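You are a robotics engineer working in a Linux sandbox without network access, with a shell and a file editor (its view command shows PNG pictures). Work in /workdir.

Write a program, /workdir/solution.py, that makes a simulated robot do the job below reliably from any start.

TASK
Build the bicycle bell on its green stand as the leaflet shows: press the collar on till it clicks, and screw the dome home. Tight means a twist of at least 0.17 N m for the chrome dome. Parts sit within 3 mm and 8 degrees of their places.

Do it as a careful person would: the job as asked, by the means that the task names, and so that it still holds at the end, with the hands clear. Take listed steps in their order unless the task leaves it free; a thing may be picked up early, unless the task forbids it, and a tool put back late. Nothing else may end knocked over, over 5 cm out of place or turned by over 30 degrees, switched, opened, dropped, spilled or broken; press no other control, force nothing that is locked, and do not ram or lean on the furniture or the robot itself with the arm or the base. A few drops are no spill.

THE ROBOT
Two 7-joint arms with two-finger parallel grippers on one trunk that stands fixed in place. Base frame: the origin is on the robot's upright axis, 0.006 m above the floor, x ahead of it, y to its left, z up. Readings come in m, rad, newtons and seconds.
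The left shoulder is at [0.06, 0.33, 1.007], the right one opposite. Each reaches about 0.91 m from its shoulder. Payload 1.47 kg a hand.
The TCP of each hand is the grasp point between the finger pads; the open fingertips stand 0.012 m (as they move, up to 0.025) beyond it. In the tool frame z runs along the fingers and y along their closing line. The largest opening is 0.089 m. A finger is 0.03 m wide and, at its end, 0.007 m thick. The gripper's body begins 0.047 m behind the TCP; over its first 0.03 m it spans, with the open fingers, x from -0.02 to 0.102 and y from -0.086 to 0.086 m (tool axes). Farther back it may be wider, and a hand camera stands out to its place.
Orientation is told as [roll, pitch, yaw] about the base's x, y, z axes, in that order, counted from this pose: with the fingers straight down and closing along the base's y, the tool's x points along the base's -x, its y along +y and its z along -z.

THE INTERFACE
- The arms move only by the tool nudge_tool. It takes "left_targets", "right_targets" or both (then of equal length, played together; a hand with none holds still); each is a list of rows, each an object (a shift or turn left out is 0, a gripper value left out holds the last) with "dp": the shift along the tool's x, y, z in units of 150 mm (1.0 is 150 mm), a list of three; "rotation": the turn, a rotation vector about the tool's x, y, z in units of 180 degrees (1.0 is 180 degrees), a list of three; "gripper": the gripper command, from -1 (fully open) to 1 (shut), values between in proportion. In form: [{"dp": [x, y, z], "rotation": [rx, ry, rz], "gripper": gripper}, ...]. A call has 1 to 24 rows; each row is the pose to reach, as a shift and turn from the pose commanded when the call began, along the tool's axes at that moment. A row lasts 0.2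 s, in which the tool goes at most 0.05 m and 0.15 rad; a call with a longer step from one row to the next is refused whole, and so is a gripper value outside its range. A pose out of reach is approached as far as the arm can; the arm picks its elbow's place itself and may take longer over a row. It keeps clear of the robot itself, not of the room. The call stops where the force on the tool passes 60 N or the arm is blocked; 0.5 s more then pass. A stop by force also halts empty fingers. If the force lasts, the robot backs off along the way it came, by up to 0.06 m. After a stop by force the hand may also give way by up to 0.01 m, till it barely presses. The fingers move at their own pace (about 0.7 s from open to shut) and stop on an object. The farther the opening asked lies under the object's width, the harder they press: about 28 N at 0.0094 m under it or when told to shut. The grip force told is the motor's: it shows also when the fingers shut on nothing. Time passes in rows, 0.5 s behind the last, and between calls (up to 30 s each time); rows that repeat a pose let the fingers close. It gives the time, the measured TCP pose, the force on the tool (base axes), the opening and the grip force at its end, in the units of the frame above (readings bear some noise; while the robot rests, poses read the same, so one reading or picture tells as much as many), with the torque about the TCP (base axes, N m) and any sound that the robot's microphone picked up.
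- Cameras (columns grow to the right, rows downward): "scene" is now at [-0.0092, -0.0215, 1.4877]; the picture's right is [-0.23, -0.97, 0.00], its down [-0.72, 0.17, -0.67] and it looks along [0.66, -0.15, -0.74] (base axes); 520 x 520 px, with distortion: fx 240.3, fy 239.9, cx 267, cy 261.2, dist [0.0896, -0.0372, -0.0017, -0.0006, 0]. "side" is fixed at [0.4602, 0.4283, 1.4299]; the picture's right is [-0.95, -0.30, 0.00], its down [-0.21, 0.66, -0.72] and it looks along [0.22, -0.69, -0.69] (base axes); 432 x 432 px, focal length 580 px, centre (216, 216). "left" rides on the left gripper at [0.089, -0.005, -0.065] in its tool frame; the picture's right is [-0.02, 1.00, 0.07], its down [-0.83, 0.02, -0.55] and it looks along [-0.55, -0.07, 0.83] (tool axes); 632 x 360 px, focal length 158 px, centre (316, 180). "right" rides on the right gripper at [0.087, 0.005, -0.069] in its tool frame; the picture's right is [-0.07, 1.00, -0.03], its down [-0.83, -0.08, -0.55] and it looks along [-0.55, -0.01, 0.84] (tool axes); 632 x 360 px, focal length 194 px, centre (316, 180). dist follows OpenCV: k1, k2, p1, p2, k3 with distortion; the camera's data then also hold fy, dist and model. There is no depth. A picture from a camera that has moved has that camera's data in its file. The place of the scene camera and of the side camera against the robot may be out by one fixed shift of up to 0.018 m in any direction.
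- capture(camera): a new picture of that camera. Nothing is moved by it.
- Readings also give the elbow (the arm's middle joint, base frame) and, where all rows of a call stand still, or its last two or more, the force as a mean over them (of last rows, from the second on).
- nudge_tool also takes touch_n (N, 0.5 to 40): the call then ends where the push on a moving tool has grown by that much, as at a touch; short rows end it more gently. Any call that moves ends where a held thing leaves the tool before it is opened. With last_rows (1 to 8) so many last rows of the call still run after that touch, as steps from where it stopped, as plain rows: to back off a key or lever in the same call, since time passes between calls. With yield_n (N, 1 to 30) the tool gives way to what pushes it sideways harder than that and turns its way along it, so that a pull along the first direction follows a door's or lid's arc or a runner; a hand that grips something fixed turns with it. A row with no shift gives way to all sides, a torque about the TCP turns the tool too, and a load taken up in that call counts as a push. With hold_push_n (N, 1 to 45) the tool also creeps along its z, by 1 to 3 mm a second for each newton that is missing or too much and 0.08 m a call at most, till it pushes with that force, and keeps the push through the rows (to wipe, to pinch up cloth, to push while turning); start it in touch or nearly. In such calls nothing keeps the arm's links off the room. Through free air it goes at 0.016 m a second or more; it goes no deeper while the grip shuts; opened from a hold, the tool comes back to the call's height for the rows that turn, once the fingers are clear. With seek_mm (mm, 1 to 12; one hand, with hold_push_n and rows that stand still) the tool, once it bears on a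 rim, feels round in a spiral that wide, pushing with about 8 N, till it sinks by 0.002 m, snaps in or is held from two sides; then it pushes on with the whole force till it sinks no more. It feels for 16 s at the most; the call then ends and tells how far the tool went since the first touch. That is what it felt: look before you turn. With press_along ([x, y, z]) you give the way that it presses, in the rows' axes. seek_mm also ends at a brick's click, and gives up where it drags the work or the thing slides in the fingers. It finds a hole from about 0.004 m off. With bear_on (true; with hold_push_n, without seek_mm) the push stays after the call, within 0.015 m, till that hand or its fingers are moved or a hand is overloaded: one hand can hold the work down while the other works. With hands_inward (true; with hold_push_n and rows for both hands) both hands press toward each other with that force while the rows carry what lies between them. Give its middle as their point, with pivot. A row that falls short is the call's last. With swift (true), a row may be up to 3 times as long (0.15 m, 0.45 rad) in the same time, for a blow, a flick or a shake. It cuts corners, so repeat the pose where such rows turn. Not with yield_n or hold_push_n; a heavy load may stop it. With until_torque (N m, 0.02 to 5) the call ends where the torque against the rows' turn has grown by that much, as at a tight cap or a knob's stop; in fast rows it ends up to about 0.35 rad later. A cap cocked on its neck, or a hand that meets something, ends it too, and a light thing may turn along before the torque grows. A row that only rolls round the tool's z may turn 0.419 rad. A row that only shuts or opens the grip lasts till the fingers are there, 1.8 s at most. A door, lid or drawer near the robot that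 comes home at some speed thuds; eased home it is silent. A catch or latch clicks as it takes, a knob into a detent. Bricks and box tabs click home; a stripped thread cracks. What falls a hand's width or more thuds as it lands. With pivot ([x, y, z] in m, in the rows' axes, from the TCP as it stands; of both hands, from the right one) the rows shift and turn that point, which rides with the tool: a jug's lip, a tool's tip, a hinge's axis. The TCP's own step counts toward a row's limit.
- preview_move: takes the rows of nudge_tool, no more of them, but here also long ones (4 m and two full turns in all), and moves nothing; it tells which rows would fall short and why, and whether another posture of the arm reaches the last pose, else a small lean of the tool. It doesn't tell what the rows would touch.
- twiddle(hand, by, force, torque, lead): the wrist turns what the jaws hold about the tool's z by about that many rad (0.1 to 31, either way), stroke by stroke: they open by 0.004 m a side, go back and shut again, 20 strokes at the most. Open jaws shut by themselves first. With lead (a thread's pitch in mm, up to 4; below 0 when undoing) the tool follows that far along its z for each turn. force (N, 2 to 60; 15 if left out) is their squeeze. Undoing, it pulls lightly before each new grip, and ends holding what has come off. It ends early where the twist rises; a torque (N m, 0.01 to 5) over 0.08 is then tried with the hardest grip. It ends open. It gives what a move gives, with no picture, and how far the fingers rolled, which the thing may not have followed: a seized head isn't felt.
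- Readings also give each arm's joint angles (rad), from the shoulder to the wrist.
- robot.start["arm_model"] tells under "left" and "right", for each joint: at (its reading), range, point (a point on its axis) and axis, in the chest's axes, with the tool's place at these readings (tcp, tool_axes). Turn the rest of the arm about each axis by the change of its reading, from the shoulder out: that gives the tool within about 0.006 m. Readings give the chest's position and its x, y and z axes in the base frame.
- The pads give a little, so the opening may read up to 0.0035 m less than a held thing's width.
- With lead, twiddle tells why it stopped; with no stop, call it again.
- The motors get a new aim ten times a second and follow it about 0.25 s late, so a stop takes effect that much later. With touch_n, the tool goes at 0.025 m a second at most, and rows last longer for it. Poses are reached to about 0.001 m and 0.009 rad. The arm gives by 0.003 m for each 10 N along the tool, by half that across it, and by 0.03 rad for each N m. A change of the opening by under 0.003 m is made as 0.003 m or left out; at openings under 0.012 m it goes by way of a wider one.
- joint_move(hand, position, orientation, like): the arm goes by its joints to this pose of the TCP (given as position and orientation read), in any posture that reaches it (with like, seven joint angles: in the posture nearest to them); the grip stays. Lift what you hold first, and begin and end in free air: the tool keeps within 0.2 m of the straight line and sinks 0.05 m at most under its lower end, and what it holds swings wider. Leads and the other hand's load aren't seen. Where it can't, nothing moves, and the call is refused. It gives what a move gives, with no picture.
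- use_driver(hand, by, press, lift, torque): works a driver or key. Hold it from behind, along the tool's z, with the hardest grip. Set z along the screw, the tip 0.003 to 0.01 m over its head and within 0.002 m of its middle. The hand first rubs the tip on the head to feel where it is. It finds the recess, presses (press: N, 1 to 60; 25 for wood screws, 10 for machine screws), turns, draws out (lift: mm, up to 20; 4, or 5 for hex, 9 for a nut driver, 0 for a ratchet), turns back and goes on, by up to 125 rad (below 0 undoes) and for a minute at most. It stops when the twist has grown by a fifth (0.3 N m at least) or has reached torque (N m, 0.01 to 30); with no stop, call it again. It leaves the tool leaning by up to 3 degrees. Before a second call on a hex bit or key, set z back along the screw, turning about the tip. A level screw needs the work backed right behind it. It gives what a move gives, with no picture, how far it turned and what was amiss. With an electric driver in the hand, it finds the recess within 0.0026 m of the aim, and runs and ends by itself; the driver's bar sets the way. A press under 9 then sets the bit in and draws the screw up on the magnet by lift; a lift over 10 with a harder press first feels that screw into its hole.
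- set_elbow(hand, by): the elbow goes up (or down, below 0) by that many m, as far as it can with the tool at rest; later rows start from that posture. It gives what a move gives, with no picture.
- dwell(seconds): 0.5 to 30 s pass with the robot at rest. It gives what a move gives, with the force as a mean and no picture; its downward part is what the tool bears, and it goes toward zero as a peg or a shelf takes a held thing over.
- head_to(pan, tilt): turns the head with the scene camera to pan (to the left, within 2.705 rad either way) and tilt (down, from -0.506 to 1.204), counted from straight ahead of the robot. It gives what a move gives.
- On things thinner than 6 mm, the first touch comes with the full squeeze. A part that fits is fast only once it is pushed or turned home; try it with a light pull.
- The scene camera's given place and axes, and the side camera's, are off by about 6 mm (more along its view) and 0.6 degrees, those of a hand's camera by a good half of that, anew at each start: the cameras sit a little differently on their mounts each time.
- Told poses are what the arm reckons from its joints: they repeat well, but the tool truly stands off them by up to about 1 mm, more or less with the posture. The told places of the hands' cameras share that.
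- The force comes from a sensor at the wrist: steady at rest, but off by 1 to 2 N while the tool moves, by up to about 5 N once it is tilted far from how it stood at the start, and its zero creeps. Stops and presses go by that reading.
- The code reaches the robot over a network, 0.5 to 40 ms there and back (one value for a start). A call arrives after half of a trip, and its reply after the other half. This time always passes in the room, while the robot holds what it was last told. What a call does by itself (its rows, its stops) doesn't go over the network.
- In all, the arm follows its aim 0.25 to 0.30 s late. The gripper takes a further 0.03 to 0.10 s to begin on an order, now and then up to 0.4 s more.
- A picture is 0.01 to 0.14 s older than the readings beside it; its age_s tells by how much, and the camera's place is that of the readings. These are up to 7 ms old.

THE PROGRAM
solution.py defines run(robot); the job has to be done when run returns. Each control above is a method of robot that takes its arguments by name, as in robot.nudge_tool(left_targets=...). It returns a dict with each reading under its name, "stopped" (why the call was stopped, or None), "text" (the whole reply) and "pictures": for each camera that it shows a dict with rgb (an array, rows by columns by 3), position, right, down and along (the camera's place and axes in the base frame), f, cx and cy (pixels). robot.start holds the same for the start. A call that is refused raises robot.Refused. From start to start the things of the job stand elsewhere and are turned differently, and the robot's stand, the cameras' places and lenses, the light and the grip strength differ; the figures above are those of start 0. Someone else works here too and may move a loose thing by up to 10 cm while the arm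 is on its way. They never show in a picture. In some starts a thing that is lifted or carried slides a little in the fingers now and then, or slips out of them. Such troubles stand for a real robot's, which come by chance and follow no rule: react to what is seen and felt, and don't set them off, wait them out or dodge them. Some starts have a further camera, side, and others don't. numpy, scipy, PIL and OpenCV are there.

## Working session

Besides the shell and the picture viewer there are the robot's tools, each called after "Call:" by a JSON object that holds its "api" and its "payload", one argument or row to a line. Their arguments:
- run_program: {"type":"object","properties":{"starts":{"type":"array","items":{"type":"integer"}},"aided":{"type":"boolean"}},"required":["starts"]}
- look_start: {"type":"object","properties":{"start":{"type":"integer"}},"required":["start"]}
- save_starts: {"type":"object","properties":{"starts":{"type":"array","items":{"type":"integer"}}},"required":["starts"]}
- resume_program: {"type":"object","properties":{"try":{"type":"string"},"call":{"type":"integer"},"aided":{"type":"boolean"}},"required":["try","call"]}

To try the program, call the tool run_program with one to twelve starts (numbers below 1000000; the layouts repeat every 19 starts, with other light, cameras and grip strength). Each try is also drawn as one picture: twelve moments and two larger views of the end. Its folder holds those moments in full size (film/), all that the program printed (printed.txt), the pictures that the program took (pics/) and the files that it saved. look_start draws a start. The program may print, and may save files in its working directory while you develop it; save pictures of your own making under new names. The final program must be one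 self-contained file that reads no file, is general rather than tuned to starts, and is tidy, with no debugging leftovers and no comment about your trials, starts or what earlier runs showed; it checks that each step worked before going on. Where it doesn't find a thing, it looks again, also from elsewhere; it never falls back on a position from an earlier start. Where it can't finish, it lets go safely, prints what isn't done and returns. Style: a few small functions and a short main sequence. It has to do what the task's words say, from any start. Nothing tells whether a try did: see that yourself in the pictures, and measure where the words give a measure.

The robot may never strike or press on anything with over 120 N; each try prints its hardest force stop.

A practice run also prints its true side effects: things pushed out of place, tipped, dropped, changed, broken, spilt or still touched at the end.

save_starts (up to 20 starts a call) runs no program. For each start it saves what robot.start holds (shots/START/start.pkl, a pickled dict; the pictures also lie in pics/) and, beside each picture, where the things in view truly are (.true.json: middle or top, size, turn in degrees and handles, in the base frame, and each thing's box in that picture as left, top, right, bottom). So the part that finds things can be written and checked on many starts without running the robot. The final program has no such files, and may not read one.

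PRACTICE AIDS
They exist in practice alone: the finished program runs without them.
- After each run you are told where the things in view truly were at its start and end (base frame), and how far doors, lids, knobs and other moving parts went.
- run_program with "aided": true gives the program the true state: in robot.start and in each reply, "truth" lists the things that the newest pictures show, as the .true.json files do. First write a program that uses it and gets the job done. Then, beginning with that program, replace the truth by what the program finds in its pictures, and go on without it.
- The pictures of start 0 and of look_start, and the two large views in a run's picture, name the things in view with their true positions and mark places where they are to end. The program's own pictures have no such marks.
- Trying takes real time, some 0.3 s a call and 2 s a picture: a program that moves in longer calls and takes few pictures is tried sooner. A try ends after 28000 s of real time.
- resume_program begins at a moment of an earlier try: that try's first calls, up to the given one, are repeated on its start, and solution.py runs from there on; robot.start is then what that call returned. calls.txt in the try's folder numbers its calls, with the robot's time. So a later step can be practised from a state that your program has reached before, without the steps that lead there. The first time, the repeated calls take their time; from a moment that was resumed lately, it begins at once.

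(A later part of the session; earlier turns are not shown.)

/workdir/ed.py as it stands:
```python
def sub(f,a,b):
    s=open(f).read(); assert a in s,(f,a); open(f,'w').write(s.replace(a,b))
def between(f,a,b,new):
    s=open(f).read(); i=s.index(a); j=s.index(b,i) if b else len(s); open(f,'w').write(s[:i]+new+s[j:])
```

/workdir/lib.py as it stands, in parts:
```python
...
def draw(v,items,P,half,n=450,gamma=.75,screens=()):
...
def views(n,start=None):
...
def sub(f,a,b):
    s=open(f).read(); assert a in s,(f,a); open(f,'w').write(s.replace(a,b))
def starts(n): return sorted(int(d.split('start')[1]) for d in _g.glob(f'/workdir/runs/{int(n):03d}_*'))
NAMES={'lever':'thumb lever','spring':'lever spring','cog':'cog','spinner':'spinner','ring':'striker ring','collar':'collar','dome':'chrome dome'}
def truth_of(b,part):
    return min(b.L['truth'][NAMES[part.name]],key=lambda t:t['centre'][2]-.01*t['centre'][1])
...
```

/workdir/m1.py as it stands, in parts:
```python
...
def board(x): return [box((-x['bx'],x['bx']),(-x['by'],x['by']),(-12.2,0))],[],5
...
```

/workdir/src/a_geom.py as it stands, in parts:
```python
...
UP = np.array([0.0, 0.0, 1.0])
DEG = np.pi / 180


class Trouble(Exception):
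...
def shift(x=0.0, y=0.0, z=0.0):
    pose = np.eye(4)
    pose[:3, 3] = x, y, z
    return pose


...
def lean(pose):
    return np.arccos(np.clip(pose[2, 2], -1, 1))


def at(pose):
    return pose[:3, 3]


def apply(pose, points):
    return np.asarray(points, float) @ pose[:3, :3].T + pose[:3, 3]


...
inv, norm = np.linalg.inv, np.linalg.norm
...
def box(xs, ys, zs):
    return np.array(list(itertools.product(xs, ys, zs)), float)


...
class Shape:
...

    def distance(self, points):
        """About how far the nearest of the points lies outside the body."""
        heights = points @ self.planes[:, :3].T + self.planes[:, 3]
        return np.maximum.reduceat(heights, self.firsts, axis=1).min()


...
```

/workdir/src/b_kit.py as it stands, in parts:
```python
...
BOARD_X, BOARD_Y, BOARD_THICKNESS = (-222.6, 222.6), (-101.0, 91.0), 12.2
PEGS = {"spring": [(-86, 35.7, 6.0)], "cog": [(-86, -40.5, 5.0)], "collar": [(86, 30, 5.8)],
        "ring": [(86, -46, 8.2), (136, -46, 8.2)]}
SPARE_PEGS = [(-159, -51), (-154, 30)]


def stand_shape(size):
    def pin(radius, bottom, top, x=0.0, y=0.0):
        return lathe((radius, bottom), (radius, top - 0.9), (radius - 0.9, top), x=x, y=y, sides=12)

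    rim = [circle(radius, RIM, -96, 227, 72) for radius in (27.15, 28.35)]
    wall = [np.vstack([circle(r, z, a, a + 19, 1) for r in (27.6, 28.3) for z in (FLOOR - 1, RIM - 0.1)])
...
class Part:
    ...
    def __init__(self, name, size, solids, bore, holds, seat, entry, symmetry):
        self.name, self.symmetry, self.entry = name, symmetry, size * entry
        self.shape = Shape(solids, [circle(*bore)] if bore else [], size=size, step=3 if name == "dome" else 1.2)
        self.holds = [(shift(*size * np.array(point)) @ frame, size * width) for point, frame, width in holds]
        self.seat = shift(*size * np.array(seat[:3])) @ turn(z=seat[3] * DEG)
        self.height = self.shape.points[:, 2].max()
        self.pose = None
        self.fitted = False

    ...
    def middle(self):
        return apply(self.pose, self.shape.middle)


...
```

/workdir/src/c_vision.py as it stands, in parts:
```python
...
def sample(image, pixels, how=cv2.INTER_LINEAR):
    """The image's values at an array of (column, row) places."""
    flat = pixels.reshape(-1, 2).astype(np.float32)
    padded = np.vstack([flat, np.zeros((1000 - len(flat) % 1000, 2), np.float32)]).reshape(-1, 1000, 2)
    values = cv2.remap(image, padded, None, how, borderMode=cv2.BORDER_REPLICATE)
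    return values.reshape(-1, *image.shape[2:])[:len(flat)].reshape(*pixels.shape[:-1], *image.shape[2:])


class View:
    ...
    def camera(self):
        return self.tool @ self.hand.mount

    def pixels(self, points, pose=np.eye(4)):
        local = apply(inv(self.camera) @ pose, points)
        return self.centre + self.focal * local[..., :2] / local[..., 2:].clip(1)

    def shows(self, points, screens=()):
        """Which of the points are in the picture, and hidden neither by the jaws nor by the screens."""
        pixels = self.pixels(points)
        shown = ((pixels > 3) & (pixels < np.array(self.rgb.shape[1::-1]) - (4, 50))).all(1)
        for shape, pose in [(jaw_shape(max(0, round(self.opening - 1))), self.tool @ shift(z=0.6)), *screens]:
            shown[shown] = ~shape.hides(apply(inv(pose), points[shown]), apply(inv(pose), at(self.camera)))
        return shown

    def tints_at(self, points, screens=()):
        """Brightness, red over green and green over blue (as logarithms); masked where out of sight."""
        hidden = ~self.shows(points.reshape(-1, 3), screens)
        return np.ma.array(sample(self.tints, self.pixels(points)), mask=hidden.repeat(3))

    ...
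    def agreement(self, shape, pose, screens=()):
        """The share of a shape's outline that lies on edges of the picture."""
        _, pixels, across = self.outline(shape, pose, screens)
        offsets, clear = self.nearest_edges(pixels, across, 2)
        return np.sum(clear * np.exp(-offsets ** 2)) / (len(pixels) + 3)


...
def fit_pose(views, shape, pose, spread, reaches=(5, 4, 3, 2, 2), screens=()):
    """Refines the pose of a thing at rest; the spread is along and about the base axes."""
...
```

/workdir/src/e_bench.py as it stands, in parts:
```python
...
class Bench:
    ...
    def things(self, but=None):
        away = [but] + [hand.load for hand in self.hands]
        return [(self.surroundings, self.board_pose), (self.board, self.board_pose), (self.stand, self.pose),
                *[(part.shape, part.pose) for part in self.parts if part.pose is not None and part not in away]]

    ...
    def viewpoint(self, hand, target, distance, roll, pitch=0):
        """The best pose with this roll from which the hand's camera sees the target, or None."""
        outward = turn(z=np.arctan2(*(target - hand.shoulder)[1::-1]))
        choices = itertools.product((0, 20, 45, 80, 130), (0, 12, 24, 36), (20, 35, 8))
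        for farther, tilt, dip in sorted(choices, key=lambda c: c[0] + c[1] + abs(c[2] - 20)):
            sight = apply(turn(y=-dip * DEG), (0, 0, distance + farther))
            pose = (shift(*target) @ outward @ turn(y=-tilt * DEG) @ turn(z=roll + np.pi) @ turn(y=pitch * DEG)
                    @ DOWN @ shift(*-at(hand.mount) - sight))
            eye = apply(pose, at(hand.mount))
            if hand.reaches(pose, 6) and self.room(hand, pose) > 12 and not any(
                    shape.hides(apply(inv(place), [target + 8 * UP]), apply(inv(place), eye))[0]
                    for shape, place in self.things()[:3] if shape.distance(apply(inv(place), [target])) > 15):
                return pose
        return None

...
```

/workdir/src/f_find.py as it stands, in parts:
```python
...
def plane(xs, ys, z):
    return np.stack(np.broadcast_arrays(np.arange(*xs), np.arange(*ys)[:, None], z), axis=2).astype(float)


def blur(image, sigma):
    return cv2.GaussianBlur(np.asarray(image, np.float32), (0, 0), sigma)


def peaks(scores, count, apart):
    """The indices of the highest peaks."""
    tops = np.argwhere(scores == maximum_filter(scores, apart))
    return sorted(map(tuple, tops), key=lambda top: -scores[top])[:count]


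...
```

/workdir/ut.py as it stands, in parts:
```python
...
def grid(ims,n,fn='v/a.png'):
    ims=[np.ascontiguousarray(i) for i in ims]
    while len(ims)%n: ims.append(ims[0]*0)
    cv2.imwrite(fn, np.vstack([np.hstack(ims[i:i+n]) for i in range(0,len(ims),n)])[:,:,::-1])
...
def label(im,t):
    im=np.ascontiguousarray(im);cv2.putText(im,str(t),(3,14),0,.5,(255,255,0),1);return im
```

View /workdir/v/a.png

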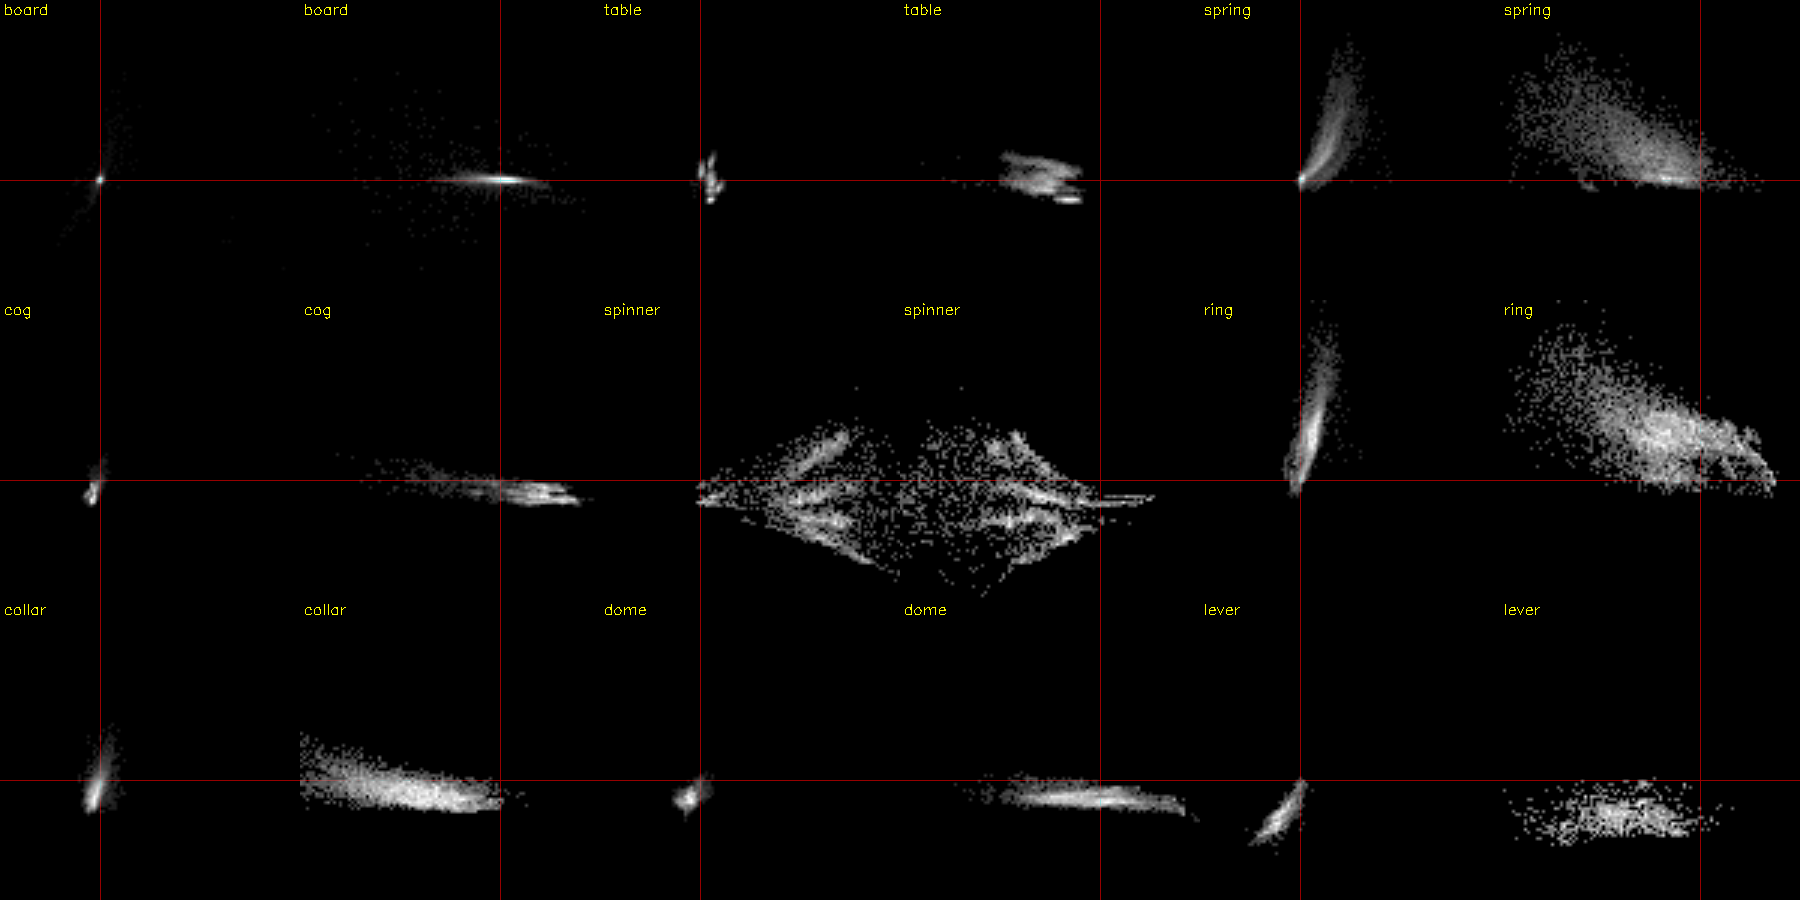

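```bash
cd /workdir && python3 - <<'EOF'
from ed import *
between('src/a_geom.py',"    def distance(",None,'''    def distances(self, points):
        """About how far the points lie outside the body."""
        heights = points @ self.planes[:, :3].T + self.planes[:, 3]
        return np.maximum.reduceat(heights, self.firsts, axis=1).min(1)


def gap(shape, pose, things, enough=15.0):
    """How much room a shape has among things (pairs of shape and pose)."""
    room = enough
    for other, place in things:
        relative = inv(pose) @ place
        if shape.distances(apply(relative, [other.middle]))[0] - other.radius < room:
            room = min(room, shape.distances(apply(relative, other.sparse)).min(),
                       other.distances(apply(inv(relative), shape.sparse)).min())
    return room
''')
sub('src/e_bench.py',"shape.distance(apply(inv(place), [target])) > 15","shape.distances(apply(inv(place), [target]))[0] > 15")
sub('src/a_geom.py',"DEG = np.pi / 180\n","DEG = np.pi / 180\nCHANCE = np.random.default_rng(0)\n")
sub('src/b_kit.py',"""        self.pose = None
""","""        cloud = CHANCE.uniform(self.shape.sparse.min(0), self.shape.sparse.max(0), (1500, 3))
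        self.flesh = cloud[self.shape.distances(cloud) < 0][:100]
        self.pose = None
""")
sub('src/b_kit.py',"""(-154, 30)]
""","""(-154, 30)]

# Mean and spread of the parts' tints, counted from those of the board.
LOOKS = {"lever": ((-0.8, -0.2, -0.38), (0.45, 0.11, 0.13)), "spring": ((-0.55, 0.28, 0.3), (0.4, 0.12, 0.22)),
         "cog": ((0.42, -0.07, -0.15), (0.25, 0.05, 0.08)), "spinner": ((-0.8, 1.15, -0.2), (0.55, 0.4, 0.35)),
         "ring": ((-0.35, 0.12, 0.5), (0.5, 0.08, 0.24)), "collar": ((-0.95, -0.05, -0.14), (0.42, 0.06, 0.11)),
         "dome": ((-0.1, -0.11, -0.19), (0.4, 0.07, 0.07))}
""")
EOF
cat >> src/f_find.py <<'EOF'


def learn_wood(bench, views):
    """Notes how the board and the table look to each camera."""
    areas = [plane((-200, 200, 12), (-90, 80, 12), 0), plane((245, 420, 8), (-100, 90, 8), -BOARD_THICKNESS)]
    for hand in bench.hands:
        tints = [[view.tints_at(apply(bench.pose, area)) for view in views if view.hand is hand] for area in areas]
        hand.wood = [np.ma.median(np.ma.stack(area).reshape(-1, 3), axis=0).filled(0) for area in tints]


# ---------------------------------------------------------------- finding the parts

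def likeness(view, name):
    """For each pixel, the chance that it shows such a part."""
    def density(mean, spread):
        return np.exp(-0.5 * (((view.tints - mean) / spread) ** 2).sum(2)) / np.prod(spread)

    parts = {other: density(view.hand.wood[0] + mean, spread) for other, (mean, spread) in LOOKS.items()}
    wood = sum(density(mean - (0.15, 0, 0), (0.35, 0.035, 0.045)) for mean in view.hand.wood)
    return (parts[name] / (0.8 * parts[name] + 0.2 * sum(parts.values()) + wood + 0.3)).astype(np.float32)


def likely_spots(bench, views, part):
    """The places on the bench that look most like the part."""
    local = plane((-285, 400, 2), (-150, 106, 2), 6)
    points = apply(bench.board_pose, local)
    seen = [view.shows(points.reshape(-1, 3), [(bench.stand, bench.pose)]).reshape(points.shape[:2]) for view in views]
    chances = [sample(likeness(view, part.name), view.pixels(points)) for view in views]
    chance = np.sum(np.multiply(seen, chances), axis=0) / (np.sum(seen, axis=0) + 0.5)
    width = {"dome": 7, "lever": 3, "spinner": 3}.get(part.name, 1.7)
    scores = blur(chance, width) - blur(chance, 3 * width)
    for other in bench.parts:
        if other is not part and other.pose is not None:
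            near = norm(points - other.middle(), axis=2) < other.shape.radius + 10
            scores[near] *= other.shape.distances(apply(inv(other.pose), points[near])) > 5
    for x, y, _ in PEGS.get(part.name, []):
        scores *= 1 + np.exp(-norm(local[..., :2] - bench.size * np.array([x, y]), axis=2) / 40)
    return [points[top] for top in peaks(scores, 3, 15)]


def climb(views, part, spot, count=240):
    """Poses near the spot in which the part covers its own colour: the best upright ones, then the best of all."""
    images = [blur(likeness(view, part.name), 1.0) for view in views]

    def cover(turns, middles):
        points = (part.flesh - part.shape.middle) @ turns.transpose(0, 2, 1) + middles[:, None]
        return np.mean([sample(image, view.pixels(points)).mean(1) for view, image in zip(views, images)], axis=0)

    upright = np.arange(count) < count // 6
    axes = np.where(upright[:, None], UP, 1)
    turns = Rotation.from_rotvec(CHANCE.normal(0, 2, (count, 3)) * axes).as_matrix()
    middles = spot + CHANCE.normal(0, 4, (count, 3))
    scores = cover(turns, middles)
    for step in np.geomspace(1, 0.08, 90):
        new_turns = Rotation.from_rotvec(CHANCE.normal(0, 0.5 * step, (count, 3)) * axes).as_matrix() @ turns
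        new_middles = middles + CHANCE.normal(0, 5 * step, (count, 3))
        new_scores = cover(new_turns, new_middles)
        better = new_scores > scores
        turns[better], middles[better], scores[better] = new_turns[better], new_middles[better], new_scores[better]
    poses = np.array([shift(*middle) for middle in middles - turns @ part.shape.middle])
    poses[:, :3, :3] = turns
    order = np.argsort(-scores)
    return poses[order[upright[order]][:3]], poses[order[~upright[order]][:12]], cover


def recognise(bench, views, part, spot):
    """How well the part is seen near the spot (0 to 1), and its pose."""
    upright, tipped, cover = climb(views, part, spot)
    screens = bench.things(part)[1:]

    def judge(pose, lean_spread, favour):
        pose = fit_pose(views, part.shape, pose, [2, 2, 2, lean_spread, lean_spread, 10], screens=screens)
        edges = np.mean([view.agreement(part.shape, pose, screens) for view in views])
        colour = cover(pose[None, :3, :3], apply(pose, [part.shape.middle]))[0]
        return favour * edges * np.sqrt(colour), pose

    found = [judge(pose, 0.001, 1.12) for pose in upright] + [judge(pose, 10, 1) for pose in tipped]
    DEBUG[:] = found
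    return max(found, key=lambda one: one[0])
DEBUG = []
EOF
cat > t6.py <<'EOF'
from lib import *
import sys
ims=[]
for s in starts(sys.argv[1]):
    b,V=views(sys.argv[1],s);S=[v for v in V if 'survey' in v.tag];learn_wood(b,V[:18])
    for p in [b.parts[i] for i in (7,3,0,2,4,5,1,6)]:
        t=time.time();spots=likely_spots(b,S,p);t1=time.time()-t
        tr=min(b.L['truth'][NAMES[p.name]],key=lambda t:norm(1000*np.array(t['centre'])-spots[0]));c=1000*np.array(tr['centre'])
        U=[v for v in S if v.shows(spots[0]+box((-10,10),(-10,10),(0,)),[(b.stand,b.pose)]).all()]
        q,p.pose=recognise(b,U,p,spots[0])
        o=f'{s} {p.name:8s} d{[round(norm((x-c)[:2])) for x in spots]} n{len(U)} q{q:.2f} e{norm(p.middle()-c):.1f} lean{lean(p.pose)/DEG:.0f}/{tr["tilt"]}'
        W=[v for v in V if v.tag==p.name]
        if norm(c-1000*np.array(truth_of(b,p)['centre']))<5:
            q,p.pose=recognise(b,W,p,p.middle());o+=f' | q{q:.2f} e{norm(p.middle()-c):.1f} lean{lean(p.pose)/DEG:.0f} z{at(inv(b.pose)@p.pose)[2]:.1f} up{max(f[0] for f in DEBUG[:3]):.2f} tip{max(f[0] for f in DEBUG[3:]):.2f}'
            if tr['tilt']>3: ims+=[label(draw(v,[(p.shape,p.pose)],p.middle(),38,300),s) for v in W]
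        print(o,f't{t1:.1f},{time.time()-t:.1f}')
grid(ims,6)
EOF
python3 t6.py 15
```

```text
1 dome     d[4, 141, 430] n4 q0.45 e2.3 lean0/0 | q0.47 e2.5 lean0 z-13.7 up0.47 tip0.20 t0.7,2.2
1 spinner  d[7, 201, 223] n4 q0.68 e0.7 lean0/0 | q0.75 e0.8 lean0 z-11.6 up0.75 tip0.67 t0.6,2.5
1 lever    d[16, 441, 318] n5 q0.58 e2.4 lean90/90 | q0.64 e2.6 lean91 z4.1 up0.20 tip0.64 t0.6,2.8
1 cog      d[1, 144, 169] n4 q0.57 e1.4 lean0/0 | q0.45 e1.6 lean0 z4.4 up0.45 tip0.33 t0.6,2.2
1 ring     d[1, 48, 188] n4 q0.59 e1.9 lean0/0 | q0.58 e1.2 lean0 z8.6 up0.58 tip0.35 t0.6,2.1
1 ring     d[2, 231, 39] n4 q0.65 e1.9 lean0/0 t0.6,1.5
1 spring   d[1, 182, 121] n4 q0.60 e1.1 lean0/0 | q0.57 e1.7 lean0 z-0.8 up0.57 tip0.47 t0.6,2.3
1 collar   d[2, 80, 65] n4 q0.52 e1.5 lean0/0 | q0.70 e1.2 lean0 z0.4 up0.70 tip0.41 t0.6,2.3
3 dome     d[7, 159, 292] n3 q0.43 e5.7 lean0/19 | q0.40 e5.9 lean0 z-7.8 up0.40 tip0.17 t0.6,1.9
3 spinner  d[6, 152, 274] n4 q0.51 e0.4 lean86/90 | q0.65 e0.6 lean90 z-5.3 up0.22 tip0.65 t0.6,2.4
3 lever    d[22, 614, 212] n3 q0.66 e3.3 lean0/0 | q0.61 e3.4 lean0 z0.3 up0.61 tip0.55 t0.6,2.2
3 cog      d[1, 124, 455] n4 q0.50 e0.7 lean0/0 | q0.45 e1.0 lean0 z5.4 up0.45 tip0.34 t0.6,2.2
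3 ring     d[1, 51, 187] n4 q0.59 e1.6 lean0/0 | q0.56 e0.5 lean0 z8.9 up0.56 tip0.37 t0.6,2.1
3 ring     d[2, 233, 39] n3 q0.65 e1.1 lean159/0 t0.6,1.3
3 spring   d[1, 150, 230] n4 q0.58 e1.0 lean0/0 | q0.44 e6.3 lean0 z0.3 up0.44 tip0.33 t0.6,2.3
3 collar   d[1, 47, 356] n4 q0.66 e1.4 lean0/0 | q0.63 e1.0 lean0 z6.1 up0.63 tip0.58 t0.6,2.3
5 dome     d[12, 514, 335] n4 q0.50 e1.1 lean0/0 | q0.41 e2.7 lean0 z-2.2 up0.41 tip0.23 t0.6,2.1
5 spinner  d[6, 116, 61] n3 q0.79 e1.9 lean0/0 | q0.73 e1.1 lean0 z-0.1 up0.73 tip0.66 t0.6,2.2
5 lever    d[20, 622, 657] n3 q0.63 e2.8 lean23/22 | q0.65 e2.6 lean23 z-6.2 up0.44 tip0.65 t0.6,2.2
5 cog      d[2, 429, 186] n4 q0.61 e0.9 lean0/0 | q0.41 e3.4 lean0 z2.7 up0.41 tip0.37 t0.6,2.2
5 ring     d[3, 53, 243] n4 q0.62 e1.3 lean0/0 | q0.59 e1.5 lean0 z9.1 up0.59 tip0.43 t0.6,2.2
5 ring     d[1, 39, 295] n4 q0.61 e0.8 lean0/0 t0.6,1.5
5 spring   d[1, 110, 167] n5 q0.54 e3.9 lean0/0 | q0.50 e7.7 lean0 z-1.1 up0.50 tip0.41 t0.6,2.5
5 collar   d[1, 44, 65] n4 q0.63 e0.2 lean0/0 | q0.65 e0.4 lean0 z6.2 up0.65 tip0.58 t0.6,2.3
6 dome     d[6, 260, 314] n4 q0.49 e1.4 lean0/0 | q0.30 e3.3 lean0 z-1.9 up0.30 tip0.23 t0.5,2.0
6 spinner  d[2, 68, 126] n4 q0.71 e1.0 lean0/0 | q0.67 e0.9 lean0 z-0.4 up0.67 tip0.48 t0.6,2.4
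6 lever    d[14, 335, 121] n4 q0.40 e2.1 lean78/90 | q0.58 e2.7 lean90 z5.5 up0.28 tip0.58 t0.6,2.5
6 cog      d[1, 421, 379] n4 q0.55 e1.2 lean0/0 | q0.34 e0.8 lean0 z4.6 up0.34 tip0.24 t0.6,2.3
6 ring     d[1, 47, 231] n3 q0.52 e1.7 lean0/0 t0.6,1.3
6 ring     d[0, 277, 180] n4 q0.55 e1.0 lean0/0 | q0.58 e1.1 lean0 z8.3 up0.58 tip0.37 t0.6,2.2
6 spring   d[2, 451, 76] n4 q0.52 e5.4 lean0/0 | q0.55 e1.0 lean0 z5.1 up0.55 tip0.45 t0.6,2.3
6 collar   d[1, 135, 48] n4 q0.61 e0.8 lean0/0 | q0.68 e0.6 lean0 z0.5 up0.68 tip0.42 t0.5,2.2
11 dome     d[4, 567, 488] n3 q0.32 e1.3 lean0/0 | q0.18 e21.1 lean0 z-33.2 up0.18 tip0.16 t0.6,1.9
11 spinner  d[3, 198, 484] n2 q0.40 e1.8 lean94/90 | q0.59 e2.0 lean98 z-3.0 up0.19 tip0.59 t0.6,1.9
11 lever    d[17, 454, 559] n3 q0.67 e2.8 lean0/0 | q0.65 e2.8 lean0 z-0.1 up0.65 tip0.61 t0.6,2.1
11 cog      d[1, 147, 150] n4 q0.54 e0.5 lean0/0 | q0.52 e1.0 lean0 z4.5 up0.52 tip0.43 t0.6,2.2
11 ring     d[1, 51, 188] n2 q0.64 e0.5 lean0/0 | q0.56 e0.5 lean0 z8.3 up0.56 tip0.37 t0.6,1.7
11 ring     d[1, 40, 235] n4 q0.57 e0.6 lean0/0 t0.6,1.4
11 spring   d[1, 202, 253] n3 q0.53 e3.3 lean0/0 | q0.44 e8.6 lean0 z-2.4 up0.44 tip0.33 t0.6,2.1
11 collar   d[1, 186, 45] n4 q0.72 e0.6 lean0/0 | q0.65 e0.4 lean0 z6.2 up0.65 tip0.46 t0.7,2.4
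16 dome     d[3, 419, 501] n5 q0.54 e1.5 lean0/0 | q0.25 e22.2 lean0 z-21.0 up0.25 tip0.20 t0.6,2.4
16 spinner  d[8, 133, 305] n3 q0.68 e0.5 lean0/0 | q0.35 e6.1 lean0 z0.0 up0.35 tip0.30 t0.6,2.2
16 lever    d[276, 16, 427] n5 q0.14 e268.5 lean69/90 | q0.00 e265.9 lean0 z-4.8 up0.00 tip0.00 t0.6,2.6
16 cog      d[1, 300, 144] n3 q0.56 e1.0 lean0/0 | q0.59 e1.5 lean0 z4.6 up0.59 tip0.30 t0.6,1.9
16 ring     d[0, 50, 371] n4 q0.52 e1.3 lean0/0 | q0.37 e4.5 lean0 z3.7 up0.37 tip0.34 t0.6,2.2
16 ring     d[0, 60, 418] n4 q0.54 e1.5 lean0/0 t0.6,1.5
16 spring   d[1, 181, 110] n3 q0.54 e6.9 lean0/0 | q0.43 e9.0 lean0 z-2.0 up0.43 tip0.40 t0.6,2.1
16 collar   d[0, 45, 153] n4 q0.64 e1.0 lean0/0 | q0.45 e3.8 lean0 z2.4 up0.45 tip0.37 t0.6,2.4
17 dome     d[3, 169, 360] n3 q0.42 e5.7 lean0/14 | q0.39 e5.1 lean0 z-8.1 up0.39 tip0.22 t0.6,1.9
17 spinner  d[5, 156, 298] n3 q0.51 e0.3 lean120/123 | q0.44 e3.9 lean99 z-5.5 up0.20 tip0.44 t0.6,2.1
17 lever    d[16, 346, 299] n4 q0.58 e3.7 lean0/0 | q0.63 e1.9 lean0 z1.0 up0.63 tip0.56 t0.6,2.6
17 cog      d[1, 386, 181] n3 q0.55 e1.0 lean0/0 | q0.42 e1.4 lean0 z4.5 up0.42 tip0.31 t0.6,2.1
17 ring     d[1, 48, 175] n4 q0.58 e0.8 lean0/0 | q0.62 e0.8 lean0 z8.4 up0.62 tip0.41 t0.6,2.2
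17 ring     d[1, 57, 218] n4 q0.54 e0.5 lean0/0 t0.6,1.5
17 spring   d[2, 150, 102] n4 q0.45 e2.3 lean0/0 | q0.45 e6.9 lean0 z-0.2 up0.45 tip0.38 t0.6,2.3
17 collar   d[0, 347, 162] n4 q0.56 e0.6 lean0/0 | q0.61 e1.3 lean0 z-0.3 up0.61 tip0.44 t0.6,2.4
```

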